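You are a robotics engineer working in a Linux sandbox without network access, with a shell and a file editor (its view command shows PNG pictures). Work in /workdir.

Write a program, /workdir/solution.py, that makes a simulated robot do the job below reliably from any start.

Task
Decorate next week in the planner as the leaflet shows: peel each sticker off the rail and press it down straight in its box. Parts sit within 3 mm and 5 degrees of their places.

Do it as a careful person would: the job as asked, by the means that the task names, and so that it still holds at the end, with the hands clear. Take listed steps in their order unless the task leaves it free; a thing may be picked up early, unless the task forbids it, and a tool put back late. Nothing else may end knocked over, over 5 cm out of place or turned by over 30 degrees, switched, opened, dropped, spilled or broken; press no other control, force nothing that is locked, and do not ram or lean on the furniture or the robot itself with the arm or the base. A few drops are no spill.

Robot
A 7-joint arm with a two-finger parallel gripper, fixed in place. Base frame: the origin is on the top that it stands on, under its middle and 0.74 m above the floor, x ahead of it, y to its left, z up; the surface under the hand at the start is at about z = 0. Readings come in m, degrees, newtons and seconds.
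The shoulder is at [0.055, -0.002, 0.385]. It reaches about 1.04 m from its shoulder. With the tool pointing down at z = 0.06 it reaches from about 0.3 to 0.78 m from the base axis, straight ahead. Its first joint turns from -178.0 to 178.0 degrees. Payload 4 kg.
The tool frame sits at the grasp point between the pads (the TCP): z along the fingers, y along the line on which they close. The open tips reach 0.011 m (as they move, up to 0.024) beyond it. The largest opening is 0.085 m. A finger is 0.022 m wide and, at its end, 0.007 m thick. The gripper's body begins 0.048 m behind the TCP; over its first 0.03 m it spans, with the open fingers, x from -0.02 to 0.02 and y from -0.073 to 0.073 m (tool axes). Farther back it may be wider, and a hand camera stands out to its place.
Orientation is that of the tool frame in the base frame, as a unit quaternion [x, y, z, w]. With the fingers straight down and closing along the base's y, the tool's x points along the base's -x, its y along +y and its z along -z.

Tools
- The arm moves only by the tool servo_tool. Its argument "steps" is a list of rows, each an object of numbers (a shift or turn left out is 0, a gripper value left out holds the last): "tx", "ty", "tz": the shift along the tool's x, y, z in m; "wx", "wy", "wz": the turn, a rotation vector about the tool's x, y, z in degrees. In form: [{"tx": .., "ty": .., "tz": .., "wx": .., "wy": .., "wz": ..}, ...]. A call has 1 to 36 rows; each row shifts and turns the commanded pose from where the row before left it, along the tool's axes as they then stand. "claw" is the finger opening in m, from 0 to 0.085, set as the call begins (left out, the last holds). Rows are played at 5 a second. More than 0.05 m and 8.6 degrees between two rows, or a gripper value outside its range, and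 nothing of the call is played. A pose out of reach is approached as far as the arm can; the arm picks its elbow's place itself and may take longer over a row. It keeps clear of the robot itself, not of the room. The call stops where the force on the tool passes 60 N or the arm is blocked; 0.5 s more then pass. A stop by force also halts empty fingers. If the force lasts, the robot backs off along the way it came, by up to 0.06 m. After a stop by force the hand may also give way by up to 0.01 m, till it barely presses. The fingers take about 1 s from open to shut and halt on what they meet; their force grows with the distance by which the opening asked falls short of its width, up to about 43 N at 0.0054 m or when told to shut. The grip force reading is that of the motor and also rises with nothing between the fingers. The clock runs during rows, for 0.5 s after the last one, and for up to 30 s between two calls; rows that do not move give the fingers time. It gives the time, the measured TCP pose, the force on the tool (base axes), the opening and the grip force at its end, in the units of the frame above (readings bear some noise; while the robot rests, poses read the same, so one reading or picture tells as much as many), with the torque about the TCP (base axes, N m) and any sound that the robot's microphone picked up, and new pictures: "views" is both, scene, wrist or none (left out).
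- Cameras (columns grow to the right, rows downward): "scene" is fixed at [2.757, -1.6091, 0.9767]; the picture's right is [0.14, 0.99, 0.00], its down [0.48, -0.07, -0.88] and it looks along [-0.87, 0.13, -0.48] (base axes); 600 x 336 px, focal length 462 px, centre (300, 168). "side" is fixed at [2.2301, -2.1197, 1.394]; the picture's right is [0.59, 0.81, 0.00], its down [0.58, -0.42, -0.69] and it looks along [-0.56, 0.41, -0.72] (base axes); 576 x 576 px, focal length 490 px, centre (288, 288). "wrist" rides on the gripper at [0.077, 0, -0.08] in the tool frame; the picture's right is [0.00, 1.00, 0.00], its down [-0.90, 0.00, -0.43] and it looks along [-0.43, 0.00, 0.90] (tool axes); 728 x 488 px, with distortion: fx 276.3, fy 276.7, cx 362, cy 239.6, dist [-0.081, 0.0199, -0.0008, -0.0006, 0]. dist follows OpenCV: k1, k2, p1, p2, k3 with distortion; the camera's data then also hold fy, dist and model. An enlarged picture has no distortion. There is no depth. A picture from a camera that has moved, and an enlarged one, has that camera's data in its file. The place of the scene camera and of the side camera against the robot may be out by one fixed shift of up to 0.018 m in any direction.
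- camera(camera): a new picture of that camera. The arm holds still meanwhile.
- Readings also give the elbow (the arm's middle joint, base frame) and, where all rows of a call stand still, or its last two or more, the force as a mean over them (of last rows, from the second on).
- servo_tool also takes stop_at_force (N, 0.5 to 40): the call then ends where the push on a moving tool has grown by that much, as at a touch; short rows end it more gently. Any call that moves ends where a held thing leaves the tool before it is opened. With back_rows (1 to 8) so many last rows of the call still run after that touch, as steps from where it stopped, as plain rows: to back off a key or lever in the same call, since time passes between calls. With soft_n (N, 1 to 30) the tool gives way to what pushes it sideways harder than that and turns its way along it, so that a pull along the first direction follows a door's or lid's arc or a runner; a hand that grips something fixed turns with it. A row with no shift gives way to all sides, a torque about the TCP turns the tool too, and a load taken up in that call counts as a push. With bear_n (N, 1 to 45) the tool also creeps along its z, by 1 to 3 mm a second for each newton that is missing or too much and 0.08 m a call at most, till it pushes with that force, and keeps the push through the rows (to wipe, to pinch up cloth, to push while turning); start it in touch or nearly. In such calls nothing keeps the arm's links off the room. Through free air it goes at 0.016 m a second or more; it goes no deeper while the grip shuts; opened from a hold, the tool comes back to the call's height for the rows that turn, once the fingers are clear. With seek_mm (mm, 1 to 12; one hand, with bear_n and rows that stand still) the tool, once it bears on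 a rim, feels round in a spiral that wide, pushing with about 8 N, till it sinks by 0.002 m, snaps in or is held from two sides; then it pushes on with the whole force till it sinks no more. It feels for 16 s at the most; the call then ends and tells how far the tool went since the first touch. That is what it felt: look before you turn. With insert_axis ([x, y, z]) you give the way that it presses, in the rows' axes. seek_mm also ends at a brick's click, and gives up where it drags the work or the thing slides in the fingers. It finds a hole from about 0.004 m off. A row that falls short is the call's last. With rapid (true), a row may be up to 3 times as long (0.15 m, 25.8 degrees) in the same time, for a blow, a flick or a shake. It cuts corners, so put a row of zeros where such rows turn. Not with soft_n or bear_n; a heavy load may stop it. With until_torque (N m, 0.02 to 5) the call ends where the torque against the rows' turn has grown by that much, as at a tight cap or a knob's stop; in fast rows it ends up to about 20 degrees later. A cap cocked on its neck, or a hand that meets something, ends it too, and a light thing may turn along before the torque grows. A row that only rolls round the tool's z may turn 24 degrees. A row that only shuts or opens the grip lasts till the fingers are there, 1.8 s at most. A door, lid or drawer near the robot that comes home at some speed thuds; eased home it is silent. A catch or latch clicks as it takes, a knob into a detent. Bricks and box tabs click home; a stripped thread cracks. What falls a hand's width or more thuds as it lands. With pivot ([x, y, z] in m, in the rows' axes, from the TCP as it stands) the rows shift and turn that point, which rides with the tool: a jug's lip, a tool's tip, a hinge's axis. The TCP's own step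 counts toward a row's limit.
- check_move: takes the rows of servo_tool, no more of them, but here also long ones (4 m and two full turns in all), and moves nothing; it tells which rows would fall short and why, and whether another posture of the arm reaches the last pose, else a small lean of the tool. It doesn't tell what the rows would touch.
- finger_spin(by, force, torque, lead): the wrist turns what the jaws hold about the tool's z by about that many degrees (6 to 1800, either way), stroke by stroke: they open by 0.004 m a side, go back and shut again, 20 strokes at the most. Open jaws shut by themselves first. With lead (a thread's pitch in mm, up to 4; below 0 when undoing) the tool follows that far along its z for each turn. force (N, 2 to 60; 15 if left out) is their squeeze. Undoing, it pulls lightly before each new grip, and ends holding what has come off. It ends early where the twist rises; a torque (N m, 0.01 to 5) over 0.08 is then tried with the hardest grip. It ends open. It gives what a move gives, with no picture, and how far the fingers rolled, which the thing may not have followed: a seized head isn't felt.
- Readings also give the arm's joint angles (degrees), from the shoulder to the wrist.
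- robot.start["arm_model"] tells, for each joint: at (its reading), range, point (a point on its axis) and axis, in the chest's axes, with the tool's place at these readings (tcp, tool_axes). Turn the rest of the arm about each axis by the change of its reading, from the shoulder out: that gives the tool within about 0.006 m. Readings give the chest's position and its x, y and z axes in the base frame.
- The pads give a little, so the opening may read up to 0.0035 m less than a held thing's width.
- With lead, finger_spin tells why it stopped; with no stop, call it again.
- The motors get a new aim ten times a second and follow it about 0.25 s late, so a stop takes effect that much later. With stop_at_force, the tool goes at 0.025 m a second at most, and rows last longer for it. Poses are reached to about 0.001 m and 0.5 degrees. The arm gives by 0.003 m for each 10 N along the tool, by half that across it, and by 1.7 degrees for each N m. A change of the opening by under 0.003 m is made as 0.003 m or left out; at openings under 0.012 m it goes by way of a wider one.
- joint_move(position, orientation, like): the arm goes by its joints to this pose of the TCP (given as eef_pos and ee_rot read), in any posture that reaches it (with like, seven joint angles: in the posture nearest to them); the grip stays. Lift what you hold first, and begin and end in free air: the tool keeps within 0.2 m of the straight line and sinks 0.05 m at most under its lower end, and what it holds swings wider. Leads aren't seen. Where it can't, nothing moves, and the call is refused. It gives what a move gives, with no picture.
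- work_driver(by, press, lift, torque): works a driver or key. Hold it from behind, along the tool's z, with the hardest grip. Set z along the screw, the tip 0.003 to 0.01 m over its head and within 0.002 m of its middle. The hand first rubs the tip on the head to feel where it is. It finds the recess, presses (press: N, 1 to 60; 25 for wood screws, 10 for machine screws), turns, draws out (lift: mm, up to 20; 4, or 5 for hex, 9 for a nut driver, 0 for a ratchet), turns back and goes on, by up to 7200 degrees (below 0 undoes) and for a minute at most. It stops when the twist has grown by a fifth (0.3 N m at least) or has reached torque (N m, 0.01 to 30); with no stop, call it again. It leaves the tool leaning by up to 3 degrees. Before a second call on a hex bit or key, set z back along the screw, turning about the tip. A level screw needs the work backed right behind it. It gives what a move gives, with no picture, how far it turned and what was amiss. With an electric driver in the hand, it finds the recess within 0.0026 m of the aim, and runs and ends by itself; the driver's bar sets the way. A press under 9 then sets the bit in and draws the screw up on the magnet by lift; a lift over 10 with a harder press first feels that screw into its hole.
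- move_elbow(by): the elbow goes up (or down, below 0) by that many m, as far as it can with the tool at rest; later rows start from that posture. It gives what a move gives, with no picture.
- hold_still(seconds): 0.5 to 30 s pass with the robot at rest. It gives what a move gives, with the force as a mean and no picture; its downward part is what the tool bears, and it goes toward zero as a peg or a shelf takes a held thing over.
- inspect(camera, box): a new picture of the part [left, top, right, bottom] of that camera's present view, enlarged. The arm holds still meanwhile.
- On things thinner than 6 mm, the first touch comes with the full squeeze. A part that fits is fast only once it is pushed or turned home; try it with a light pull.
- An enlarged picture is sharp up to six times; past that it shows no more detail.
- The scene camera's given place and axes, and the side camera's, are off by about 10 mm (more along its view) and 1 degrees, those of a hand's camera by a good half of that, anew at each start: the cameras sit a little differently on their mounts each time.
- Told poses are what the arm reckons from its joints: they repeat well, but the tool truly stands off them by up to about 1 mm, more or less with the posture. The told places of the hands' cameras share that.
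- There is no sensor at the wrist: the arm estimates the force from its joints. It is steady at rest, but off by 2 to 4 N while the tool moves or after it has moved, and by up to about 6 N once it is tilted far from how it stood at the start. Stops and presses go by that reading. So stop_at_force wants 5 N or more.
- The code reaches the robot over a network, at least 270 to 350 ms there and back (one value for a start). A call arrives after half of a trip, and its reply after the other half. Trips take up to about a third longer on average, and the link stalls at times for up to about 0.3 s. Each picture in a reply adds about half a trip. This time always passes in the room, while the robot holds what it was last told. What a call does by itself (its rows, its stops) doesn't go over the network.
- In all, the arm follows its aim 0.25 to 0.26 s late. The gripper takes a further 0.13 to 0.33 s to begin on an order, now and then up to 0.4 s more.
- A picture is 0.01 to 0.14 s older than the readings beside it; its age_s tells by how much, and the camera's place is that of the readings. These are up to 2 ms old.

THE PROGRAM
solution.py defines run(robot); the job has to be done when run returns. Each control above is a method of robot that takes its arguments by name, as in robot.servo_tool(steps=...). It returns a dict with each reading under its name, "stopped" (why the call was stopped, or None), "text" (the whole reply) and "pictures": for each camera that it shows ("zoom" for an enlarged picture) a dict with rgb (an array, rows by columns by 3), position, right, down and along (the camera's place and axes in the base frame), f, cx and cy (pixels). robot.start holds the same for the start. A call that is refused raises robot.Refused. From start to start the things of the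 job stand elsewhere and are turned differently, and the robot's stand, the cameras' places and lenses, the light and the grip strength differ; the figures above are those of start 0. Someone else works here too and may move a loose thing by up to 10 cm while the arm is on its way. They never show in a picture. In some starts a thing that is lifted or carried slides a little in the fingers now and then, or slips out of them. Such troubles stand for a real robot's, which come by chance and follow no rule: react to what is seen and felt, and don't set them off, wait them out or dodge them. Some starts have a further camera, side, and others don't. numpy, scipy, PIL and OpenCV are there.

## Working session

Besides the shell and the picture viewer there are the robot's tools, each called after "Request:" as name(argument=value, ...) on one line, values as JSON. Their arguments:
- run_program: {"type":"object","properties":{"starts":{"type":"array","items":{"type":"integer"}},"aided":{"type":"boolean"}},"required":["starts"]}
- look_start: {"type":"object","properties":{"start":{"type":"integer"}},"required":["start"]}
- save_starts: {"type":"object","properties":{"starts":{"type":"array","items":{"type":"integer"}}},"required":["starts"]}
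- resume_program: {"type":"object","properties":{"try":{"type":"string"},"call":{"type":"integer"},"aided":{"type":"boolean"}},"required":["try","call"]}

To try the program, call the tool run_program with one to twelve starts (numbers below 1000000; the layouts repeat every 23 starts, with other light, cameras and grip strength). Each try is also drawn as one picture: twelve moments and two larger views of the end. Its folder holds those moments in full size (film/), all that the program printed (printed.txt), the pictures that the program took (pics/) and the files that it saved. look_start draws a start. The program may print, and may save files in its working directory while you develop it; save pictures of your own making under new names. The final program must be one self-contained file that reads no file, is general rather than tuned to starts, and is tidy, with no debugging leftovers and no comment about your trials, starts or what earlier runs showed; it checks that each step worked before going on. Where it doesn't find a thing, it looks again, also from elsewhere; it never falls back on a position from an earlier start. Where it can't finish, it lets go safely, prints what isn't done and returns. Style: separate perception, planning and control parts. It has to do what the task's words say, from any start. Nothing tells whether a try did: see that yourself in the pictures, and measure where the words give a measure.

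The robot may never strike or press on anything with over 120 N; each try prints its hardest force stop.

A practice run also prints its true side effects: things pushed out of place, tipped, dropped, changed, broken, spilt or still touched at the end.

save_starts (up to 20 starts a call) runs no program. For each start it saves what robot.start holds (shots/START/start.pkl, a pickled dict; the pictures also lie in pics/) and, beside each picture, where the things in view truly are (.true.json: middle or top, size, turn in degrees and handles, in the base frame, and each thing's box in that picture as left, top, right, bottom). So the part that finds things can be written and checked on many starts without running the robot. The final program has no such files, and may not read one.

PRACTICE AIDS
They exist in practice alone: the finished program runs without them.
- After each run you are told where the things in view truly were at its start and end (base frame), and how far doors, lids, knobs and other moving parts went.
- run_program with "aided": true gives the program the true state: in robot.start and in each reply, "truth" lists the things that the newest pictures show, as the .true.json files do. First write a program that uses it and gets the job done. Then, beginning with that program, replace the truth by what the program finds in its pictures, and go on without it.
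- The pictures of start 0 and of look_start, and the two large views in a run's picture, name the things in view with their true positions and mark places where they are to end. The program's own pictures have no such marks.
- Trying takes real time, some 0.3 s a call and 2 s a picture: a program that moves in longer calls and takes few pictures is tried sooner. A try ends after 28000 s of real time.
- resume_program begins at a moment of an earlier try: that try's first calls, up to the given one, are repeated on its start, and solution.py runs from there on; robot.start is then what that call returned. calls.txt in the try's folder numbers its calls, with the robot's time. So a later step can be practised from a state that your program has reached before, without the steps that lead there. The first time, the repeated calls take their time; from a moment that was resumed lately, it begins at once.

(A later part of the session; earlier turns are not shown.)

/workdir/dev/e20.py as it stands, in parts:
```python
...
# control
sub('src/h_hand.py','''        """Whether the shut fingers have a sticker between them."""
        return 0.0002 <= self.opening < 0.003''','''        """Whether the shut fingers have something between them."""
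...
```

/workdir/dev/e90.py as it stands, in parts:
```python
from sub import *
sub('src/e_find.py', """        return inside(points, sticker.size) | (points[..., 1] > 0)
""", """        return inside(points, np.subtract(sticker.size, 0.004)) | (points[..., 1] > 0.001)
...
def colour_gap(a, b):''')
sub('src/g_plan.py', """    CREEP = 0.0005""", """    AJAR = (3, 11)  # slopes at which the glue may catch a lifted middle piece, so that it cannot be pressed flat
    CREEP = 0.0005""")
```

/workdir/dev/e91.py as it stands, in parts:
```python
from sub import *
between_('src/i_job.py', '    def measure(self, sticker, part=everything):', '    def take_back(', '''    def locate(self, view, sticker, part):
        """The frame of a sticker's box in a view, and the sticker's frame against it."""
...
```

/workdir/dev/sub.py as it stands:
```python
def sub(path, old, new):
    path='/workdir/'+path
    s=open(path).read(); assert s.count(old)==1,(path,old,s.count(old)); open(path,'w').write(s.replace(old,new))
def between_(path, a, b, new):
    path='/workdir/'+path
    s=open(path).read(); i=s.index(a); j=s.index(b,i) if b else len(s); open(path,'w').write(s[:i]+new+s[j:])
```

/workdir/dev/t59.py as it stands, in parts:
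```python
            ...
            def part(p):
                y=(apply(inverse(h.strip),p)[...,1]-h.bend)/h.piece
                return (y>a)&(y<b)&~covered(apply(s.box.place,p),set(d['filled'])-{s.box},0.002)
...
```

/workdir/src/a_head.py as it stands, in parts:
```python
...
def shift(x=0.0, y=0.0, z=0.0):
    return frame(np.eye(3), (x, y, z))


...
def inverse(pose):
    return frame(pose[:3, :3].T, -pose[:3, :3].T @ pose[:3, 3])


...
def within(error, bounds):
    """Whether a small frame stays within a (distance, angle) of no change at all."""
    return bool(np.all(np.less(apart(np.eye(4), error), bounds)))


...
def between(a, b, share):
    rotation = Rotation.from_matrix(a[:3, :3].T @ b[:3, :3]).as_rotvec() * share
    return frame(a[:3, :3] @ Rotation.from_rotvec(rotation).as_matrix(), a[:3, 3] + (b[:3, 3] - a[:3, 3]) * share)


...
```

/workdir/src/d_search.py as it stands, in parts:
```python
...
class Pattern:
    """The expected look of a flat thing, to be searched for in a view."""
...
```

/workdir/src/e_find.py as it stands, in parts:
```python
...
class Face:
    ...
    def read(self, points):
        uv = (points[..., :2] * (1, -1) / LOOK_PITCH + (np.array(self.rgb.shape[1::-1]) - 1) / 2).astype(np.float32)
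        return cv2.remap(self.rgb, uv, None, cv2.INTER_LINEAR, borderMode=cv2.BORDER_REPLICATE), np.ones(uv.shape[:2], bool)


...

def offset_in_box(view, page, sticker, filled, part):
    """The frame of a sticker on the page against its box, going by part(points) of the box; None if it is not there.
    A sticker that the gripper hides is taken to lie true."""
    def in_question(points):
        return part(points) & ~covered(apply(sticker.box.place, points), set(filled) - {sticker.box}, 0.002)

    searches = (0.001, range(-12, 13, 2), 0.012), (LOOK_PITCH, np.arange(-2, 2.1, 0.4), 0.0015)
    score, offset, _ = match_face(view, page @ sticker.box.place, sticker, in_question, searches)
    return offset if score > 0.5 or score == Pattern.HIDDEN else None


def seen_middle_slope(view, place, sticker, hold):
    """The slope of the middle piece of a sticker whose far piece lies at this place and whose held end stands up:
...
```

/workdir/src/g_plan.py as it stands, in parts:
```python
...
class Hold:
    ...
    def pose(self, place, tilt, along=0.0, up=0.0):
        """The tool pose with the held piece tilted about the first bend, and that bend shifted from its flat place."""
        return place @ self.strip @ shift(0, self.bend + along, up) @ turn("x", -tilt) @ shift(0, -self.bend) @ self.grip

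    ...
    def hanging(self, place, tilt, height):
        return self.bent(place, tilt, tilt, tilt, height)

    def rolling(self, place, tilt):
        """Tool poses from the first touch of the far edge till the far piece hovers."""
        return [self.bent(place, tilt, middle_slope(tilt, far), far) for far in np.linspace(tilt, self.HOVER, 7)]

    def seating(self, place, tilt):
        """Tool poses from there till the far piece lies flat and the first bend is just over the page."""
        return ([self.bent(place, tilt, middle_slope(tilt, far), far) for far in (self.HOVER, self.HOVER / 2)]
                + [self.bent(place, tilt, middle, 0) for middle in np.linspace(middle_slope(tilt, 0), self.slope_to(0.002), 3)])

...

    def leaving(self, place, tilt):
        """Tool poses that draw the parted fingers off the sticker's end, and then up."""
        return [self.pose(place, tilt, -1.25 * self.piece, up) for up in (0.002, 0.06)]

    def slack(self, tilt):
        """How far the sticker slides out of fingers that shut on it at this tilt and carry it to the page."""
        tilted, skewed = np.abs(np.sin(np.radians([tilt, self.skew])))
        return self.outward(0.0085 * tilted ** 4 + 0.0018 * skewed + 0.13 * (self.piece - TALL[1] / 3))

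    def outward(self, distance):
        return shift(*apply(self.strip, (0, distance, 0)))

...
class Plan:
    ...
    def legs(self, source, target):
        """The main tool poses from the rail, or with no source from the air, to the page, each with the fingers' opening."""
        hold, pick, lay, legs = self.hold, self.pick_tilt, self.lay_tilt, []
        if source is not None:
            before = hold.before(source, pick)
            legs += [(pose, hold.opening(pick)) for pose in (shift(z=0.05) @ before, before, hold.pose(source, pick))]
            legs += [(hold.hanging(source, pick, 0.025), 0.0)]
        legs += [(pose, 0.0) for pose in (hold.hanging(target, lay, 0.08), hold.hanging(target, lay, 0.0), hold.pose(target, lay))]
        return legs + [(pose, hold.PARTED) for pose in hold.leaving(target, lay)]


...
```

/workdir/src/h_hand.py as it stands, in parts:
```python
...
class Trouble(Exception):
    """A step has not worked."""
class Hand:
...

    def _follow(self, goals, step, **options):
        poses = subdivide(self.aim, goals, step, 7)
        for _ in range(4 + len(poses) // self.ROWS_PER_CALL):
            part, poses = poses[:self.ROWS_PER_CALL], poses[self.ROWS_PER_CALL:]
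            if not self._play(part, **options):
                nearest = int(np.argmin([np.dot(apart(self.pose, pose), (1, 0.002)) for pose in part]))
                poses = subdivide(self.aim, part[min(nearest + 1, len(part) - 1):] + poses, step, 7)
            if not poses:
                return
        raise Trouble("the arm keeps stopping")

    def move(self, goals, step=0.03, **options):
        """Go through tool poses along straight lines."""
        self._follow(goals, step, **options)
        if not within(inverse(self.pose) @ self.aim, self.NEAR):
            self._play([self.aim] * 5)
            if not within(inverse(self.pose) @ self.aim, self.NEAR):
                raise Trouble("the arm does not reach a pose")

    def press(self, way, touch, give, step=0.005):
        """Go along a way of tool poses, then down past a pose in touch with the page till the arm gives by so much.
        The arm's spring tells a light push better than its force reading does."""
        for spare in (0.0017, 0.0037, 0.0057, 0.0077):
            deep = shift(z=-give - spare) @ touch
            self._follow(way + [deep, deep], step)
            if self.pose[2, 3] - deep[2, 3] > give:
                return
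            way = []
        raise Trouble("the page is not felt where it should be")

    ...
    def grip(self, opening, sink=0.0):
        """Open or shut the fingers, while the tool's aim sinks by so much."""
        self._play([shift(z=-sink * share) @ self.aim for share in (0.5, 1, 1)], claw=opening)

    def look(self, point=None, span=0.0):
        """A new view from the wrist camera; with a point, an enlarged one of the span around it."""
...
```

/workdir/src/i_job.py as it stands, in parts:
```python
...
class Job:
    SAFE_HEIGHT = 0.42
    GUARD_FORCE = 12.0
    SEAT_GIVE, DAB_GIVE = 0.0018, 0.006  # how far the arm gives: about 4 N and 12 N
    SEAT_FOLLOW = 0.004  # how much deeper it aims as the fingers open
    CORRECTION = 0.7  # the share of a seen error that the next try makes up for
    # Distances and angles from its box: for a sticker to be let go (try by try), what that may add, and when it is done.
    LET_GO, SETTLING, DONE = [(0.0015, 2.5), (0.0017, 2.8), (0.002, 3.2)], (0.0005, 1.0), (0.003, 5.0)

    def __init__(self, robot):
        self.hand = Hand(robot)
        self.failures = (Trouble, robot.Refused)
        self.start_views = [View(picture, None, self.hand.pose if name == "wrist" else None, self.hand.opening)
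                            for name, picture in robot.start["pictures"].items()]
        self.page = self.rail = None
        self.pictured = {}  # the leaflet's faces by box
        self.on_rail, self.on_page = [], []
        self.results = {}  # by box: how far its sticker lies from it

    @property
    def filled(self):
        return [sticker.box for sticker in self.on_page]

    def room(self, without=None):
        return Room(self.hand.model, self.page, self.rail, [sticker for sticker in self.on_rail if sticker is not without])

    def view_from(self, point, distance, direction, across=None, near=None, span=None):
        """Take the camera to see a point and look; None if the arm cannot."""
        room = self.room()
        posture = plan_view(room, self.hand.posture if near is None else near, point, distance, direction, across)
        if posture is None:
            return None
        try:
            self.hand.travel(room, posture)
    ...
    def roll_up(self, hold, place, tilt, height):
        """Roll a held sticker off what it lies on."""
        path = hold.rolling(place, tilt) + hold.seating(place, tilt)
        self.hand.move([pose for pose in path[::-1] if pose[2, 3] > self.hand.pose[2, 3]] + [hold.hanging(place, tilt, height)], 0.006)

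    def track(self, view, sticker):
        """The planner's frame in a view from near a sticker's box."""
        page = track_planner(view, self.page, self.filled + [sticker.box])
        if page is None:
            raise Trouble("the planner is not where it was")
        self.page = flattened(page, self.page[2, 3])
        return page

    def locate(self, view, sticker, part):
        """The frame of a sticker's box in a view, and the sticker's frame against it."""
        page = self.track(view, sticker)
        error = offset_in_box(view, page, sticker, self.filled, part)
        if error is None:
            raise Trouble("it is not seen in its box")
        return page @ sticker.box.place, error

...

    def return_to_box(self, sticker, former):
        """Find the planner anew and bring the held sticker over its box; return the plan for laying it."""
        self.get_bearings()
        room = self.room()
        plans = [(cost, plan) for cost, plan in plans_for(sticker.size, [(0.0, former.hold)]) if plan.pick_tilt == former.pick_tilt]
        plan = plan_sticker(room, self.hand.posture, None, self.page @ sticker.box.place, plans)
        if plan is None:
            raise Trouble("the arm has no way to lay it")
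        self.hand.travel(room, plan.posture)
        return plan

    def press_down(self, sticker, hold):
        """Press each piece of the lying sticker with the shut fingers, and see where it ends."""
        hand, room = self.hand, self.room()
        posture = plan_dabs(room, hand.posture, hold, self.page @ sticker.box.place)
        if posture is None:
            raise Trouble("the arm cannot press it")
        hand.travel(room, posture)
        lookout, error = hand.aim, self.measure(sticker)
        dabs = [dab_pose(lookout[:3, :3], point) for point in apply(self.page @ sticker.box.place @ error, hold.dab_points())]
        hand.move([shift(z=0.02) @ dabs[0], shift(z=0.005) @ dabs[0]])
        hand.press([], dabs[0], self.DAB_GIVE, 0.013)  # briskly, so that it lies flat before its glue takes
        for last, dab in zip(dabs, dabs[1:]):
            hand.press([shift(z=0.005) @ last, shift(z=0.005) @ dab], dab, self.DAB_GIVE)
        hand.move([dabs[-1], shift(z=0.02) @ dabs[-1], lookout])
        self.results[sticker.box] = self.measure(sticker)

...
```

```bash
cd /workdir; for s in 1152 1191 1206 1239 1250 1279 1303 1324; do echo "== $s: $(tail -1 runs/050_start$s/log.txt) calls $(wc -l < runs/050_start$s/mycalls.txt)"; head -1 runs/050_start$s/mycalls.txt; grep -c TROUBLE runs/050_start$s/log.txt; done; python3 dev/sm.py 050 | cut -c1-260 | head -120
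```

```text
== 1152: [563 1172s] end real 5114 calls 563
1 servo_tool 6 sim 1.9 at 0.1 took 1.8 cpu 0.5 [0.2982, 0.4094, 0.4204] [-0.7, -0.2, -0.7] 0.0852 
5
== 1191: [442 936s] end real 5426 calls 442
1 servo_tool 7 sim 2.1 at 0.1 took 2.3 cpu 0.4 [0.4117, 0.3642, 0.4199] [-1.2, -1.0, -1.0] 0.0851 
1
== 1206: [506 1058s] end real 7811 calls 506
1 servo_tool 4 sim 1.5 at 0.1 took 1.6 cpu 0.4 [0.483, -0.2502, 0.4201] [0.8, 0.4, 1.7] 0.0851 
1
== 1239: [531 1126s] end real 6434 calls 524
1 servo_tool 5 sim 1.9 at 0.1 took 1.9 cpu 0.5 [0.2245, -0.3844, 0.4201] [1.2, 1.0, 0.3] 0.0851 
6
== 1250: [565 1204s] end real 7530 calls 563
1 servo_tool 7 sim 2.1 at 0.1 took 2.2 cpu 0.4 [0.5426, -0.0307, 0.4208] [0.2, 0.8, -0.8] 0.0853 
2
== 1279: [440 899s] end real 4327 calls 440
1 servo_tool 7 sim 2.1 at 0.1 took 2.3 cpu 0.4 [0.3841, -0.365, 0.42] [0.1, 0.0, -0.8] 0.0853 
0
== 1303: [482 986s] end real 5274 calls 481
1 servo_tool 8 sim 2.3 at 0.1 took 2.4 cpu 0.4 [0.3574, 0.3593, 0.4206] [0.2, -2.2, -0.2] 0.0851 
1
== 1324: [512 1099s] end real 5217 calls 508
1 servo_tool 4 sim 1.5 at 0.1 took 1.5 cpu 0.4 [0.5395, 0.0606, 0.42] [1.7, -1.8, -2.4] 0.0853 
4
## 050_start1152 survey calls [25 [] [563 1172s] end real 5114
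   blue 0/-18-55/68 S0.2,-3.2,-0.4 S0,-1.5,1.2 o0,-1.5,1.2 o0,-1.5,1.2 s15 L-0.5,-1.7,0.8 L-0.5,-1.7,0.8
   yellow 0/-25-35/68 S0.3,-1.7,-0.4 S-0.5,-1.2,0.4 o-0.5,-1.2,0.4 o-0.5,-1.2,0.4 s4AJAR S-0.5,-0.8,0.4 o-0.5,-0.8,0.4 o-0.5,-0.8,0.4 L-1,-0.7,-0.4 L-1,-0.8,0.4
   green 0/0+35/68 S-1.4,-1.6,0 S-0.8,-0.7,-0.4 o-0.5,-0.8,-0.4 o-0.3,-1,0.4 s1 L-0.2,-1,0 L-0.2,-1,0
   black 0/0+35/68 S-1.2,-1,0.4 S0.3,-1.5,0.8 o0.5,-1.2,0.8 o0.5,-1.2,-0.4 s0 L0.2,-1.7,-0.4 L0.2,-1.7,-0.4
   teal 0/-8-35/68 S0,-0.7,-0.4 o0.3,-0.7,0.4 o0.2,-0.5,0.4 s-2 L0.3,2,-0.8 L0.3,2.2,-0.8
   red 0/0+35/68 S-1.3,-1.2,-0.4 S-0.3,-1.2,1.2 o-0.3,-1.2,1.2 o-0.3,-1.2,1.2 s19 L-0.2,-1.2,0.4 L-0.2,-1.2,0.8
   pink 0/15+35/68 S0,-1.5,0.4 S-0.5,1,-0.4 o-0.2,0.7,-0.4 o-0.2,1,-0.4 s3AJAR S0.2,-3.2,-0.4 <it does not stay in its box> 0/15+35/68 S0,-0.7,-0.4 o0,-0.7,0.4 o0,-0.5,-0.4 s0 L-0.2,-1,0.4 L-0.2,-1,0.4
   brown 0/15+35/68 S-0.2,1.2,-0.4 o-0.2,1.2,-0.4 o0.8,4,1.2?0.79 <it has left the fingers> L0.7,4,0.4 L0.7,4,0.4
   purple 90/8+35/86 S0.7,-0.3,0.8 o2,-0.4,0 S3.8,-0.4,-0.4 S2,0.3,0.4 <it does not stay in its box> 90/8+35/86 S5.2,-0.3,-0.4 S1,0.7,0.8 <the page is not felt where i> 90/8+35/86 S4.2,-0.8,-0.4 S1.3,0.5,0.4 <the page is not felt where i> 90/8+35/86 S4.2,-1.1,
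   orange -90/-44-35/72 S-3,1,0.4 S-0.7,0.3,-0.4 o-0.7,0.3,-0.4 o-0.7,0.3,-0.4 s24 L-1,0.3,-0.4 L-1,0.3,-0.4
## 050_start1191 survey calls [25 [] [442 936s] end real 5426
   blue 0/-18-55/68 S0.6,-3.8,0.4 S0.2,-1.7,-0.4 S0.5,-1,0 o0,0,-0.4 o0,0,-0.4 L-0.2,0,0.4 L0,0,0
   green 0/0+35/68 S-1.8,0.9,-0.4 S-0.3,0,0.4 o-0.3,-1.5,0.4 o0,-1.5,1.2 s23 L-0.2,-1.5,0.4 L-0.2,-1.5,0.4
   black 0/0+35/68 S-1.5,1.3,0.4 S0,-0.5,0.4 o0.2,-0.5,0.4 o0.5,-0.5,0.8 s22 L0,-1,-0.4 L0,-1,-0.4
   teal 0/-8-35/68 S1.7,1.5,0.4 S1,0.5,0.4 o0.7,0.5,-0.4 o0.8,0.5,-0.4 s18 L0.5,0,-0.8 L0.5,0,-0.8
   pink 0/8+35/68 S0.5,1.2,-0.4 o0.5,1.5,-0.4 o0.5,1.5,-0.8 s19 L0.8,1,-0.4 L1.3,1.2,-0.4
   brown 0/15+45/68 <it is not where it was on th>
   purple 90/8+35/86 S0.3,0.5,-0.4 o0.3,0.5,-0.4 o0.3,0.5,-0.4 s-2 L0.5,1,0 L0.5,1,0
   orange -90/-44-35/72 S-0.5,0,-0.4 o-0.5,-0.5,0.4 o-0.5,-0.2,0.4 s19 L-0.8,-0.2,0 L-0.8,-0.2,0
## 050_start1206 survey calls [32 [] [506 1058s] end real 7811
   blue 0/30+35/68 S-0.2,-1.8,0 S0.7,-1,0.8 o1.3,-1.5,0.4 o1.3,-1.7,0.8a243 s0 L1.2,-1.2,0 L1.2,-1.2,0
   yellow 0/0+35/68 S-1.2,-2,0.4 S-0.5,0.5,0.4 o-0.5,0.5,0.8 o-0.8,0.5,0.4 s9AJAR S-0.2,-3,0.4 <it does not stay in its box> 0/0+35/68 S-2,-1.5,0.4 S-0.3,-1.2,-0.4 o-0.5,-1,-0.4 o-0.5,-1,0.4 s0 L-0.3,-0.7,-0.4 L-0.3,-0.7,-0.4
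   black 0/8+35/68 S-0.7,-0.5,0.8 S0.8,-1.5,1.6 o1,-1,1.6 s17 L0.5,-1.2,0.8 L0.5,-1.2,0.4
   red 0/30+35/68 S1,-0.2,0.8 o1,-0.2,0.8 o0.5,0,-0.8a280 s3AJAR S0.7,-3.3,0.8 S0.3,-1,0.4 o1.3,-1.5,0.4 o1.5,-1.5,0.8a252 L1.5,-1.5,0.4 L1.5,-1.5,0.4
   pink 0/38+35/68 S1.3,-2.5,-0.4 S2,-0.5,0.4 S0,-0.7,0.4 o-0.5,-0.7,-0.8 o-0.2,-0.5,0a169?0.78 L-0.8,-0.7,-0.4 L-0.8,-0.7,-0.4
   brown 0/50+35/68 S-0.2,-1.5,0a208 S0,-1,0a193 o0,-0.7,0.4 o0,0,0a34?-1.00 s16 L-0.2,-0.7,0.4 L-0.2,-0.7,0.4
   purple -90/-14-26/56 S0.7,-0.8,1.2 o2.2,0.2,-0.4 S-2.7,-1.3,1.2 S-1.2,0.3,-0.8 o-1.2,0.3,-0.8 o-1.2,0.5,-1.2 L-1.5,0.3,-0.4 L-1.5,0.3,-0.4
   orange -90/-8-35/64 S-1.5,1.3,-0.4 S0.5,-0.2,0.8 o0.2,-0.2,0.4 o0.5,-0.5,1.2 s19 L0.2,0,0.8 L0.2,0,0.8
## 050_start1239 survey calls [32 [] [531 1126s] end real 6434
   blue 0/30+35/68 S-0.8,-0.7,-0.4 o-0.5,-0.8,0.4 o-0.5,-1,0.8a248 s3AJAR S0.2,-0.2,-0.8 o0.2,0.5,-1.2 o0,0.5,-2a239 s-2 L0.5,0,-0.8 L0.7,-0.3,-0.8
   yellow 0/0+35/68 S-1.2,-1,0.4 S0.2,0.2,0.4 o0.5,0.2,0.4 o0.3,0.5,-0.4 s0 L0.7,0.5,-0.4 L0.7,0.5,-0.4
   red 0/30+35/68 S0.5,0,-0.4 o1,0,0.4 o1,0,0.4a271 s7AJAR S0.2,2.5,0.8 S0.5,-2,-1.2 <it does not stay in its box> <STOP row 14: the held thing > 0/30+35/68 S2.4,1.3,-0.4 S1.7,0.4,-1.6 S-0.3,-1,1.6 o-0.8,0.7,2.4 o-0.8,0.5,2.4 L-0.8,0.5,2 L-0.8,0.5,2
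   purple -90/-14-26/56 S0.7,-0.5,1.2 o1,-0.2,0.8 o1,-0.2,0.8 s17 L1,0,0.4 L1,0,0.4
   orange -90/-8-35/64 S2.2,1,0.4 S2.7,-0.2,-1.2 S-2,-0.5,0.4 <the arm does not reach a pos> -90/-8-35/64 <the arm does not reach a pos> -90/-8-35/64 <the arm does not reach a pos> -90/-8-35/64 <the arm does not reach a pos> <the sticker for MON-TUE stri>
## 050_start1250 survey calls [24 [] [565 1204s] end real 7530
   blue 0/-60-35/68 S-1.2,-0.6,0a296 o-1,-0.8,0.4 o-1,-0.8,0a84 s9AJAR S-1.3,-1,-0.4a299 o-0.7,-1.8,0.4 o-0.8,-2.3,0a69?0.78 trk-0.2,-5,-0.8 S-0.5,-3.2,-0.8 <it does not stay in its box> 0/-60-35/68 S-2.6,-4.1,-0.4 S-0.3,-1.5,-0.4a245 o0.3,-1,-0.4 o0.5,-1,0a91
   yellow 0/-50-35/68 S-0.5,-1.5,0.4 S-1,-0.5,0.4 o-1.5,0.2,0.4 o-1.8,0.2,0a119 s9AJAR S0,-2.7,-0.4 <it does not stay in its box> 0/-50-35/68 S-3.5,-1.8,0.4 S-1.2,-1,0.4 o-1.5,-0.6,0 o-1.5,-0.5,0a140 s9AJAR S-1,-0.8,0.4 o-1.5,-0.2,0.4 o-1.8,0,0a151 L-1.7,-0.2,
   green 0/-38-35/68 S-1.2,0,0 o-1.8,1.5,-0.8 S-1,-0.7,1.2 o-1,-0.7,1.2 o-1,-0.5,1.2 s-2 L-1,-0.8,0.8 L-1.2,-0.8,0.8
   black 0/-15-35/68 S0,0,-0.4 o-0.5,-0.5,-0.8 o-0.5,-0.8,-0.8 s4AJAR S0.3,0.5,0.4 o0.3,0.5,0.4 o0,0.2,-0.8a288 s21 L0.2,0,0.4 L0.2,0,0.4
   teal 0/-30-35/68 S-0.4,2,0.4 S-0.7,0,0.4 o-1.2,0.2,0.4 o-1.5,0,-0.4a299 s17 L-1.5,-0.2,-0.4 L-3,-1.2,-0.4
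   pink 0/0-35/68 S0.3,0.3,-0.4 o0.2,0.5,-0.4 o0.5,0.5,0.4 s11AJAR S-0.3,-1.7,-0.4 S0.5,-1,-0.4 o0.5,-0.7,-0.4 o0.5,-0.5,-0.4 L0.5,-0.7,-0.4 L0.5,-0.7,-0.4
   purple 90/8+35/64 S2,0.3,-0.8 S0,0.7,0.8 o-0.2,0.5,0.4 o-0.5,0.5,0.4 s18 L-0.3,0.7,0.4 L-0.5,0.7,0.4
   orange 90/8+35/56 S-1,0.5,-0.4 o-1,0.5,-0.4 o-1.2,0.5,-0.4 s11AJAR S4.2,0.5,-0.4 S1.2,0.5,0.4 o0.8,0.7,1.2 o1,1,1.6 L1,0.7,1.2 L1,0.7,1.2
## 050_start1279 survey calls [26 [] [440 899s] end real 4327
   yellow 0/-50-35/68 S-1.7,-0.6,-0.4 S0.5,-1.3,0.8 o0.5,-1.3,0.8 o0.3,-1.2,0.4a233 s-2 L0.3,-1.2,0.4 L0.3,-1.2,0.4
   green 0/-25-35/68 S0.2,-1.2,0 o0.2,-0.7,-0.4 o0.2,-0.7,-0.4 s4AJAR S0,1.5,-0.4 o0,1.5,0 o0,1.7,0.4 s17 L0,1.5,0 L-0.2,1.5,0
   teal 0/-25-35/68 S-1,-0.3,0.4 o-1.7,-0.2,-0.4 o-2,-0.5,-0.8 S-0.8,1.5,0.4 o-0.8,1.2,0.4 o-0.8,1.5,0.4 s-2 L-1,1,0.4 L-1,1,0.4
   purple 90/8+35/64 S0.8,-0.7,-0.8 o1.5,-0.3,-0.4 o1.5,-0.3,-0.4 s-2 L1.2,0,-0.4 L1.2,0,-0.4
   orange 90/14+26/56 S-0.7,0,1.2 o-0.7,-0.3,0.4 o-0.7,-0.3,0.4 s17 L-0.7,-0.8,0.4 L-0.7,-0.8,0.4
## 050_start1303 survey calls [24 [] [482 986s] end real 5274
   blue 0/-60-35/68 S-0.8,-2.5,0a250 S-0.2,-0.5,0a219 o-0.5,0,-0.8a247 o0,0,0a16?-1.00 s7AJAR trk-0.2,-4.2,-0.6 S-0.5,-2.2,-0.4a237 <it does not stay in its box> 0/-60-35/68 S-1.2,-2,0.4a231 S0,-1,0a220 o-0.3,-1.2,-0.8a298 o0,0,0a23?-1.00 s-1 L0,-1.2,-0.8 L0,-
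   green 0/-30-35/68 S-0.5,0.2,-0.8 o-2.7,-1.1,-0.8 S-1.2,0.2,0 o-1.5,0,0.4 o-1.5,0,0.4a244 s10AJAR S0,0,0.4 o0,0,0.8 o0,0,0.8 L0,-0.2,0.4 L0,-0.2,0.4
   black 0/-15-35/68 S0,-1,-0.8 o0,-1,-0.4 o-0.3,-1.2,-0.8 s7AJAR S1,1,0.8 o0.2,1.5,-0.4 o0.2,1.5,0.4 s19 L0.2,1,0.4 L0.2,1,0.4
   red 0/-8-35/68 S0.2,-0.2,-0.4 o0.3,0,-0.4 o0.5,-0.3,0.4 s-1 L0.7,4.3,-1.6 L0.7,4.3,-1.6
   purple 90/8+35/64 S-1.5,0.3,0 o-1.5,0.3,0 o-1.5,0,-0.4 s15 L-1.2,0.2,0.4 L-1.5,0,0.4
   orange 90/8+35/64 S1.5,0,0.4 S-0.5,0.2,0.4 o-0.2,-0.2,-0.8 o-0.7,0,-0.8 s18 L-0.5,-0.2,-0.8 L-0.5,0,-0.8
## 050_start1324 survey calls [25 [] [512 1099s] end real 5217
   blue 0/38+35/68 S0,-2.2,0.4 S0.3,-0.7,-0.8 o0.3,-0.7,-0.8 o0.5,-1,0a113 s7AJAR S-0.7,-2,-0.8 <it does not stay in its box> 0/38+35/68 S3.2,-2,-0.4 S0,-1,-0.4 o0,0,-0.4 o0.2,0,0a176 s18 L0.2,-0.2,0.4 L0.2,-0.2,0
   green 0/15+35/68 S0,-0.2,0.4 o0,-0.2,0.4 o0.2,-0.2,0.8 s9AJAR S0.3,-2,-0.4 S0.2,-1,0 o0.2,-1,0 o0.5,-1,0.4 L0.5,-1.2,0 L0.5,-1.2,0
   red 0/38+35/68 S0.6,-2.2,-0.4 S1.5,-0.8,0.4 o1.5,-0.8,0 o1.2,-0.8,0a160 s19 L1.5,-0.8,0 L1.5,-0.8,0
   pink 0/45+35/68 S1,-1.7,0.4?0.76 S0.3,-0.3,-0.4?0.76 o0.3,-0.3,-0.4?0.77 o0.5,0,0a107?0.71 s-2 L0,-0.5,-0.4 L0,-0.5,0
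   brown 0/60+35/68 S0.8,-2,0a110 S0,-1,0a87 o0,-1,0a162 o0,0,0a11?-1.00 s-2 L-0.2,-1.2,0.4 L-0.2,-1.2,0.4
   purple -90/-14-26/50 S-1,-0.3,-0.4 o-1,-0.3,-0.8 o-1,-0.3,-0.4 s15 L-1,-0.8,0.4 L-1,-0.8,0.4
   orange -90/-8-35/64 S-1.3,-0.7,1.2 o0.2,0,-1.2 o1.2,-0.2,2.8 s13 <STOP joint_move the held thi> <STOP joint_move the held thi> <STOP joint_move the held thi> LNone <it is not seen in its box> <STOP row 5: the held thing l> LNone <it is not seen in its box> 
```

```bash
cd /workdir; for r in 029 034 041 042 043 044 045 046 050; do echo "== $r"; for d in runs/${r}_start*; do [ -f $d/log.txt ] && echo "$(basename $d) $(stat -c '%y' $d/log.txt | cut -c12-19) birth $(stat -c '%w' $d | cut -c12-19) $(tail -1 $d/log.txt | grep -o 'end real.*')"; done; done 2>/dev/null
```

```text
== 029
029_start0 13:28:42 birth 12:40:10 end real 2911
029_start1 13:25:20 birth 12:40:11 end real 2708
029_start12 13:42:23 birth 12:40:44 end real 3697
029_start16 13:26:11 birth 12:40:44 end real 2725
029_start19 13:43:25 birth 12:40:10 end real 3793
029_start2 13:28:37 birth 12:40:44 end real 2872
029_start5 13:26:47 birth 12:40:11 end real 2794
029_start7 13:34:25 birth 12:40:39 end real 3225
== 034
034_start119 20:37:23 birth 18:26:38 end real 7844
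034_start167 19:39:48 birth 18:27:08 end real 4359
034_start23009 19:30:58 birth 18:27:02 end real 3835
034_start2317 19:09:32 birth 18:27:06 end real 2544
034_start260 19:56:33 birth 18:27:04 end real 5368
034_start393 18:26:43 birth 18:26:39 end real 3
034_start46020 20:07:33 birth 18:26:40 end real 6052
034_start933 20:29:43 birth 18:26:40 end real 7382
== 041
== 042
042_start25 21:19:14 birth 21:17:11 end real 122
042_start393 21:22:16 birth 21:17:11 end real 304
042_start41 21:22:34 birth 21:17:12 end real 321
042_start48 21:23:52 birth 21:17:09 end real 402
042_start62 21:23:10 birth 21:17:46 end real 323
042_start64 21:26:06 birth 21:17:45 end real 500
== 043
== 044
044_start25 21:39:55 birth 21:38:10 end real 105
044_start26 21:39:49 birth 21:38:14 end real 94
044_start27 21:39:12 birth 21:37:28 end real 104
044_start32 21:38:29 birth 21:36:48 end real 99
044_start34 21:40:49 birth 21:38:16 end real 152
044_start36 21:39:42 birth 21:37:28 end real 133
044_start38 21:39:02 birth 21:37:25 end real 97
044_start43 21:41:03 birth 21:37:24 end real 217
044_start45 21:38:30 birth 21:36:48 end real 101
044_start64 21:39:51 birth 21:38:12 end real 98
044_start71 21:38:52 birth 21:36:45 end real 126
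044_start87 21:38:50 birth 21:36:48 end real 121
== 045
== 046
046_start25 22:21:51 birth 22:03:43 end real 1087
046_start43 22:21:36 birth 22:04:21 end real 1035
046_start47 22:14:34 birth 22:03:42 end real 651
046_start56 22:23:22 birth 22:03:41 end real 1180
046_start59 22:16:51 birth 22:03:43 end real 787
046_start60 22:15:03 birth 22:04:20 end real 643
046_start71 22:22:30 birth 22:04:23 end real 1086
046_start73 22:15:53 birth 22:04:21 end real 691
== 050
050_start1152 00:12:47 birth 22:47:32 end real 5114
050_start1191 00:17:21 birth 22:46:55 end real 5426
050_start1206 00:57:41 birth 22:47:28 end real 7811
050_start1239 00:34:51 birth 22:47:35 end real 6434
050_start1250 00:53:05 birth 22:47:35 end real 7530
050_start1279 23:59:01 birth 22:46:53 end real 4327
050_start1303 00:14:50 birth 22:46:55 end real 5274
050_start1324 00:13:55 birth 22:46:56 end real 5217
```

```bash
cd /workdir; grep -n "=====" runs/050_start1239/log.txt | tail -1; awk '/===== orange/,0' runs/050_start1239/log.txt | cut -c1-200 | head -50; echo; awk '/===== purple/,/===== orange/' runs/050_start1152/log.txt | cut -c1-200 | grep -v -E "planner|spot|rail at" | head -70
```

```text
169:[433 891s] ===== orange real 5806
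[433 891s] ===== orange real 5806
[433 891s] plan -90/-8 side -1 tilts 35/64 [-39.  55.   0. 109.  59. -46.  67.]
[436 900s] on rail (0.7 0.5 0.0 | 0.3)
[440 910s] still True 0.97 2173
[442 913s] still True 0.96 2173
[445 922s] peeled gap 0.0004
[450 933s] seat0 0.95 (2.2 1.0 0.0 | 0.4) a905  pg (-0.0 -0.3 -0.0 | -0.0) 0.96 lag 1.5 
[454 942s] seat0 0.92 (2.7 -0.2 0.0 | -1.2) a905  pg (0.1 -0.0 0.1 | -0.0) 0.97 lag 2.1 
[458 951s] seat0 0.96 (-2.0 -0.5 0.0 | 0.4) a905  pg (-0.1 0.0 -0.0 | 0.0) 0.98 lag 2.5 
[462 962s] TROUBLE the arm does not reach a pose
[467 976s] REFUSED joint_move it found no way there; nothing moved
[468 976s] REFUSED joint_move it found no way there; nothing moved
[473 987s] guess 0.82 (521.2 -349.8 20.0 | 0.0)
[473 987s]  planner (520.1 -353.5 20.6 | -0.3) 80
[473 987s] spot (520.1 -353.5 20.6 | -0.3) true None
[473 987s] rail at (-0.9 1.0 0.0 | 0.2) 0.89
[475 992s]  planner (519.9 -353.3 20.4 | -0.4) 87
[475 992s] plan -90/-8 side -1 tilts 35/64 [-66.  49.   0.  83. 144. -51.   1.]
[477 996s] REFUSED joint_move it found no way there; nothing moved
[485 1016s] TROUBLE the arm does not reach a pose
[490 1029s] REFUSED joint_move it found no way there; nothing moved
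[494 1038s] guess 0.82 (520.2 -349.2 20.0 | 0.0)
[494 1038s]  planner (519.2 -353.1 20.2 | -0.5) 79
[494 1038s] spot (519.2 -353.1 20.2 | -0.5) true None
[494 1038s] rail at (-0.9 1.0 0.0 | 0.4) 0.89
[496 1042s]  planner (519.2 -353.2 20.5 | -0.5) 85
[496 1042s] plan -90/-8 side -1 tilts 35/64 [-66.  49.   0.  83. 144. -51.   2.]
[498 1047s] REFUSED joint_move it found no way there; nothing moved
[506 1065s] TROUBLE the arm does not reach a pose
[511 1078s] REFUSED joint_move it found no way there; nothing moved
[515 1087s] guess 0.82 (520.0 -349.2 20.0 | 0.0)
[515 1087s]  planner (518.8 -353.2 20.6 | -0.5) 79
[515 1087s] spot (518.8 -353.2 20.6 | -0.5) true None
[515 1087s] rail at (0.1 1.0 0.0 | 0.4) 0.89
[517 1092s]  planner (519.3 -353.3 20.6 | -0.5) 87
[517 1092s] plan -90/-8 side -1 tilts 35/64 [-66.  49.   0.  83. 144. -51.   1.]
[519 1096s] REFUSED joint_move it found no way there; nothing moved
[527 1114s] TROUBLE the arm does not reach a pose
[529 1122s] TROUBLE the sticker for MON-TUE strip stays in the fingers
[531 1126s] end real 6434

[392 798s] ===== purple real 2694
[392 798s] plan 90/8 side 1 tilts 35/86 [ 61.  68.   0.  65. -21.  99.  77.]
[395 808s] on rail (1.2 0.0 0.0 | -0.0)
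[400 818s] still True 0.96 2173
[402 821s] still True 0.93 2173
[405 830s] peeled gap 0.0004
[410 840s] seat0 0.98 (0.7 -0.3 0.0 | 0.8) a905  pg (0.6 0.1 -0.1 | 0.0) 0.99 lag -0.5 
[413 844s] seat5 0.98 (2.0 -0.4 0.0 | 0.0) a905  pg (-0.2 -0.1 -0.4 | -0.1) 0.98 lag 3.0 
[417 852s] track (3.8 0.4 -0.1 | 0.4) 0.90
[419 857s] seat0 0.95 (3.8 -0.4 0.0 | -0.4) a905  pg (-0.2 0.0 -0.3 | 0.1) 0.98 lag -1.2 
[423 867s] seat0 0.95 (2.0 0.3 0.0 | 0.4) a905  pg (-0.2 0.3 -0.1 | 0.0) 0.98 lag -0.3 
[426 877s] TROUBLE it does not stay in its box
[431 889s] guess 0.80 (337.3 407.5 20.0 | 48.0)
[433 894s] plan 90/8 side 1 tilts 35/86 [39. 54.  0. 64. -8. 68. 99.]
[439 905s] seat0 0.97 (5.2 -0.3 0.0 | -0.4) a905  pg (-0.0 -0.2 -0.2 | 0.0) 0.97 lag -0.1 
[443 915s] seat0 0.97 (1.0 0.7 0.0 | 0.8) a905  pg (0.3 0.3 -0.2 | 0.0) 0.98 lag 1.0 
[447 921s] TROUBLE the page is not felt where it should be
[452 933s] guess 0.80 (337.3 407.5 20.0 | 48.0)
[454 938s] plan 90/8 side 1 tilts 35/86 [ 39.  54.   0.  63.  -8.  68. 100.]
[460 949s] seat0 0.97 (4.2 -0.8 0.0 | -0.4) a905  pg (0.6 -0.0 -0.2 | 0.0) 0.98 lag -0.4 
[464 959s] seat0 0.97 (1.3 0.5 0.0 | 0.4) a905  pg (0.2 -0.0 -0.2 | 0.0) 0.99 lag -0.4 
[468 965s] TROUBLE the page is not felt where it should be
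[473 977s] guess 0.80 (338.1 407.8 20.0 | 48.0)
[475 981s] plan 90/8 side 1 tilts 35/86 [ 39.  54.   0.  63.  -8.  68. 100.]
[481 993s] seat0 0.97 (4.2 -1.1 0.0 | -0.8) a905  pg (0.3 0.0 -0.3 | 0.0) 0.98 lag 0.0 
[485 1002s] seat0 0.97 (2.3 0.7 0.0 | 0.4) a905  pg (0.1 0.0 -0.1 | 0.1) 0.99 lag -0.2 
[489 1012s] seat0 0.97 (2.7 -0.6 0.0 | -1.2) a905  pg (-0.1 0.2 -0.1 | 0.0) 0.98 lag 1.0 
[493 1022s] seat0 0.97 (0.0 0.7 0.0 | 1.2) a905  pg (0.1 0.1 -0.3 | 0.0) 0.99 lag -0.4 
[499 1030s] seat5 0.98 (-1.7 0.8 0.0 | 0.8) a905  pg (-0.3 -0.6 -0.2 | -0.1) 0.96 lag 4.1 
[501 1033s] seat13 0.97 (-1.7 0.8 0.0 | 0.8) a904  pg (-0.2 0.1 -0.0 | 0.0) 0.99 lag 0.3 
[506 1043s] lies 0.98 (-1.5 1.0 0.0 | 0.8) a2469  pg (0.2 0.2 -0.1 | 0.0) 0.95 lag 0.4 
[516 1069s] lies 0.98 (-1.5 1.0 0.0 | 0.8) a2469  pg (0.5 -0.0 -0.1 | 0.0) 0.97 lag -0.3 
[516 1069s] presses -0.5/3.0/4 -7.3/2.2/4 -0.8/6.9/12 -1.1/6.6/12 -1.1/6.6/12 -0.9/6.8/13 -0.8/6.9/12 -0.9/6.8/12 -1.0/6.7/11
[516 1069s] ===== orange real 3464
```

```bash
cd /workdir; cat > tmp/tm.py <<'E'
import sys,re,collections
for s in sys.argv[1:]:
    L=[l.split() for l in open(f'runs/{s}/mycalls.txt')]
    tot=collections.defaultdict(lambda:[0,0,0]); last=0; prev_end=0; idle=0
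    seg=[]
    for l in L:
        k=l[1]; sim=float(l[4]); at=float(l[6]); took=float(l[8])
        tot[k][0]+=1; tot[k][1]+=sim-last; tot[k][2]+=took; idle+=at-prev_end; prev_end=at+took
        seg.append((sim-last,took)); last=sim
    print(s,{k:(v[0],round(v[1]),round(v[2])) for k,v in tot.items()},'own',round(idle))
    n=len(seg)//10
    print('   ratio by tenth',[round(sum(t for _,t in seg[i*n:(i+1)*n])/sum(d for d,_ in seg[i*n:(i+1)*n]),1) for i in range(10)])
E
python3 tmp/tm.py 050_start1206 050_start1279 050_start1152 050_start1250 029_start0 029_start19 034_start119 034_start2317
```

```text
050_start1206 {'servo_tool': (286, 778, 4539), 'joint_move': (73, 280, 2688), 'camera': (137, 0, 488), 'inspect': (10, 0, 17)} own 79
   ratio by tenth [1.7, 3.1, 3.4, 5.2, 7.4, 3.5, 10.9, 11.6, 12.4, 14.1]
050_start1279 {'servo_tool': (250, 656, 2731), 'joint_move': (68, 243, 1163), 'camera': (112, 0, 348), 'inspect': (10, 0, 16)} own 70
   ratio by tenth [1.6, 2.4, 2.6, 6.8, 5.8, 3.0, 8.6, 2.5, 11.7, 2.2]
050_start1152 {'servo_tool': (321, 870, 3363), 'joint_move': (76, 302, 1235), 'camera': (156, 0, 404), 'inspect': (10, 0, 17)} own 95
   ratio by tenth [1.9, 2.7, 2.5, 2.8, 6.3, 4.7, 2.3, 2.7, 2.9, 13.6]
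050_start1250 {'servo_tool': (321, 897, 4820), 'joint_move': (76, 307, 2064), 'camera': (156, 0, 532), 'inspect': (10, 0, 19)} own 94
   ratio by tenth [2.1, 5.0, 2.9, 2.6, 3.2, 7.7, 7.2, 3.5, 12.5, 13.2]
029_start0 {'servo_tool': (167, 455, 1749), 'joint_move': (48, 186, 888), 'camera': (78, 0, 208), 'inspect': (7, 0, 12)} own 54
   ratio by tenth [1.2, 2.4, 2.6, 2.2, 2.7, 2.6, 2.6, 8.2, 5.2, 15.9]
029_start19 {'servo_tool': (172, 453, 2198), 'joint_move': (58, 219, 1306), 'camera': (82, 0, 222), 'inspect': (7, 0, 11)} own 56
   ratio by tenth [1.1, 2.2, 2.9, 2.4, 7.6, 2.2, 3.7, 6.7, 12.7, 17.4]
034_start119 {'servo_tool': (258, 691, 4507), 'joint_move': (86, 296, 2824), 'camera': (132, 0, 417), 'inspect': (9, 0, 16)} own 80
   ratio by tenth [1.1, 1.9, 4.2, 6.8, 6.2, 4.8, 3.1, 17.6, 18.4, 14.2]
034_start2317 {'servo_tool': (258, 688, 1872), 'joint_move': (81, 277, 301), 'camera': (126, 0, 286), 'inspect': (11, 0, 17)} own 69
   ratio by tenth [1.5, 2.2, 2.4, 3.1, 3.3, 2.5, 2.4, 2.7, 2.5, 3.0]
```

```bash
cd /workdir; cat dev/sub.py; cp -r src tmp/src_050; cat > tmp/e11a.py <<'E'
from sub import *
sub('e_find.py', '''def offset_in_box(view, page, sticker, filled, part):
    """The frame of a sticker on the page against its box, going by part(points) of the box; None if it is not there.
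    A sticker that the gripper hides is taken to lie true."""''', '''def offset_in_box(view, page, sticker, filled, part, expected):
    """The frame of a sticker on the page against its box, going by part(points) of the box; None if it is not there.
    A sticker that the gripper hides is taken to lie as expected."""''')
sub('e_find.py', '''    return offset if score > 0.5 or score == Pattern.HIDDEN else None
''', '''    return expected if score == Pattern.HIDDEN else offset if score > 0.5 else None
''')
sub('g_plan.py', '''    def leaving(self, place, tilt):
        """Tool poses that draw the parted fingers off the sticker's end, and then up."""
        return [self.pose(place, tilt, -1.25 * self.piece, up) for up in (0.002, 0.06)]
''', '''    def leaving(self, place, tilt, height=0.0):
        """Tool poses for parted fingers at this height: back till the sticker's end is eased, off that end, and up."""
        return [self.pose(place, tilt, -back * self.piece, height + rise) for back, rise in ((0.3, 0.0005), (1.25, 0.005), (1.25, 0.06))]
''')
sub('g_plan.py', '''for pose in hold.leaving(target, lay)]''', '''for pose in hold.leaving(target, lay)[1:]]''')
sub('h_hand.py', '''    def _follow(self, goals, step, **options):
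        poses''', '''    def follow(self, goals, step, **options):
        """Aim at tool poses along straight lines, be they reached or not."""
        poses''')
import re
p='../src/h_hand.py'; s=open(p).read().replace('self._follow(', 'self.follow('); open(p,'w').write(s)
sub('h_hand.py', '''    @property
    def holds(self):''', '''    @property
    def give(self):
        """How far the tool stands above its aim."""
        return self.pose[2, 3] - self.aim[2, 3]

    @property
    def holds(self):''')
sub('h_hand.py', '''        for spare in (0.0017, 0.0037, 0.0057, 0.0077):
            deep = shift(z=-give - spare) @ touch
            self.follow(way + [deep, deep], step)
            if self.pose[2, 3] - deep[2, 3] > give:''', '''        for spare in np.arange(0.0017, 0.014, 0.002):
            deep = shift(z=-give - spare) @ touch
            self.follow(way + [deep, deep], step)
            if self.give > give:''')
between_('i_job.py', '''    def locate(self, view, sticker, part):''', '''    def return_to_box(self, sticker, former):''', '''    def locate(self, view, sticker, part, expected=np.eye(4)):
        """The frame of a sticker's box in a view, and the sticker's frame against it."""
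        page = self.track(view, sticker)
        error = offset_in_box(view, page, sticker, self.filled, part, expected)
        if error is None:
            raise Trouble("it is not seen in its box")
        return page @ sticker.box.place, error

    def measure(self, sticker, part=everything, expected=np.eye(4)):
        """Look how a sticker lies against its box."""
        return self.locate(self.hand.look(), sticker, part, expected)[1]

    def let_go(self, sticker, hold, place, tilt, bounds, picky):
        """Seat the sticker, part the fingers and draw them off its end, step by step and for as long as it stays
        within the bounds. Return None if it is let go, else how it lies."""
        hand, seat = self.hand, hold.pose(place, tilt)
        hand.press([seat], seat, self.SEAT_GIVE)
        hand.grip(hold.LOOSE, self.SEAT_FOLLOW)  # pushing on as they open keeps the sticker from springing up
        loose = self.measure(sticker, hold.lying)
        if not within(loose, bounds):
            return loose
        hand.grip(hold.PARTED, -self.SEAT_FOLLOW)
        view = hand.look()
        box, parted = self.locate(view, sticker, hold.lying, loose)
        if not within(parted, bounds):
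            return parted
        if picky and (not within(inverse(loose) @ parted, self.STILL)
                      or hold.AJAR[0] <= seen_middle_slope(view, box @ parted, sticker, hold) <= hold.AJAR[1]):
            return parted
        ease, away, above = hold.leaving(place, tilt, hand.pose[2, 3] - seat[2, 3])
        hand.follow([ease], 0.002)
        eased = self.measure(sticker, hold.lying, parted)
        if not within(eased, np.maximum(bounds, self.DONE)):
            return eased
        hand.follow([away], 0.003)
        hand.move([above])
        return None

    def take_back(self, hold, place, tilt):
        """Shut the fingers on a sticker's end again, if they have parted."""
        if self.hand.opening > hold.LOOSE / 2:
            self.hand.follow([hold.pose(place, tilt, up=0.0015)], 0.004)
            self.hand.grip(0.0)

    def lay(self, sticker, plan, all_bounds):
        """Roll the held sticker into its box, and again till it stays within the bounds of that try when it is
        let go. If it never does, the fingers keep it."""
        hand, hold, tilt = self.hand, plan.hold, plan.lay_tilt
        hand.move([hold.hanging(self.page @ sticker.box.place, tilt, 0.08)], 0.045)
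        self.track(hand.look(), sticker)
        place = self.page @ sticker.box.place @ inverse(hold.slack(plan.pick_tilt))
        hand.move([hold.hanging(place, tilt, 0.006)] + hold.rolling(place, tilt)[:1])
        try:
            hand.follow(hold.rolling(place, tilt) + hold.seating(place, tilt), 0.006)
            for bounds in all_bounds:
                early = hand.give if hand.give > self.EARLY_TOUCH else 0.0
                error = self.measure(sticker, hold.lying)
                if within(error, bounds):
                    error = self.let_go(sticker, hold, place, tilt, np.add(bounds, self.SETTLING), bounds in self.LET_GO[:-2])
                    if error is None:
                        return
                better = inverse(self.page) @ place @ inverse(between(np.eye(4), error, self.CORRECTION)) @ hold.outward(-hold.CREEP)
                self.take_back(hold, place, tilt)
                if not hand.holds:
                    raise Trouble("it has left the fingers")
                place = shift(z=early) @ place
                hand.move(hold.seating(place, tilt)[::-1] + hold.rolling(place, tilt)[:3:-1], 0.003)
                self.track(hand.look(), sticker)
                place = shift(z=early) @ self.page @ better
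                hand.follow(hold.rolling(place, tilt)[4:] + hold.seating(place, tilt), 0.004)
            raise Trouble("it does not stay in its box")
        except self.failures:
            self.take_back(hold, place, tilt)
            self.roll_up(hold, place, tilt, 0.08)
            raise

    def put_in_box(self, sticker, plan):
        """Lay the held sticker, starting over while it is still in the fingers. The last try lets it go however it lies."""
        for attempt, all_bounds in enumerate([self.LET_GO] * 3 + [self.LET_GO + [(1.0, 180.0)]]):
            try:
                if attempt:
                    plan = self.return_to_box(sticker, plan)
                self.lay(sticker, plan, all_bounds)
            except self.failures as trouble:
                print(f"{sticker.box.name}: {trouble}")
            self.hand.grip(0.0)
            if not self.hand.holds:
                return
        raise Trouble(f"the sticker for {sticker.box.name} stays in the fingers")

''')
sub('i_job.py', '''    # Distances and angles from its box: for a sticker to be let go (try by try), what that may add, and when it is done.
    LET_GO, SETTLING, DONE = [(0.0015, 2.5), (0.0017, 2.8), (0.002, 3.2)], (0.0005, 1.0), (0.003, 5.0)
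''', '''    EARLY_TOUCH = 0.001  # a give of the arm which tells that a hovering sticker hangs lower than it should
    # Distances and angles from its box: for a sticker to be let go (try by try), what that may add, and when it is done.
    LET_GO, SETTLING, DONE = [(0.0015 + 0.0001 * i, 2.5 + 0.15 * i) for i in range(6)], (0.0005, 1.0), (0.003, 5.0)
    STILL = (0.001, 2.2)  # a sticker that stirs by more as the fingers part does not stick to the page
''')
sub('i_job.py', '''        hand.press([], dabs[0], self.DAB_GIVE, 0.013)  # briskly, so that it lies flat before its glue takes
''', '''        hand.press([], dabs[0], self.DAB_GIVE, 0.003)
''')
E
cd dev && python3 ../tmp/e11a.py 2>&1 | tail -5; cd ..; ls dev | head -5; git status 2>/dev/null | head -2; diff -rq src tmp/src_050
```

```text
def sub(path, old, new):
    path='/workdir/'+path
    s=open(path).read(); assert s.count(old)==1,(path,old,s.count(old)); open(path,'w').write(s.replace(old,new))
def between_(path, a, b, new):
    path='/workdir/'+path
    s=open(path).read(); i=s.index(a); j=s.index(b,i) if b else len(s); open(path,'w').write(s[:i]+new+s[j:])
Traceback (most recent call last):
  File "/workdir/dev/../tmp/e11a.py", line 1, in <module>
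    from sub import *
ModuleNotFoundError: No module named 'sub'
bx.sh
e1.py
e10.py
e11.py
e12.py
```

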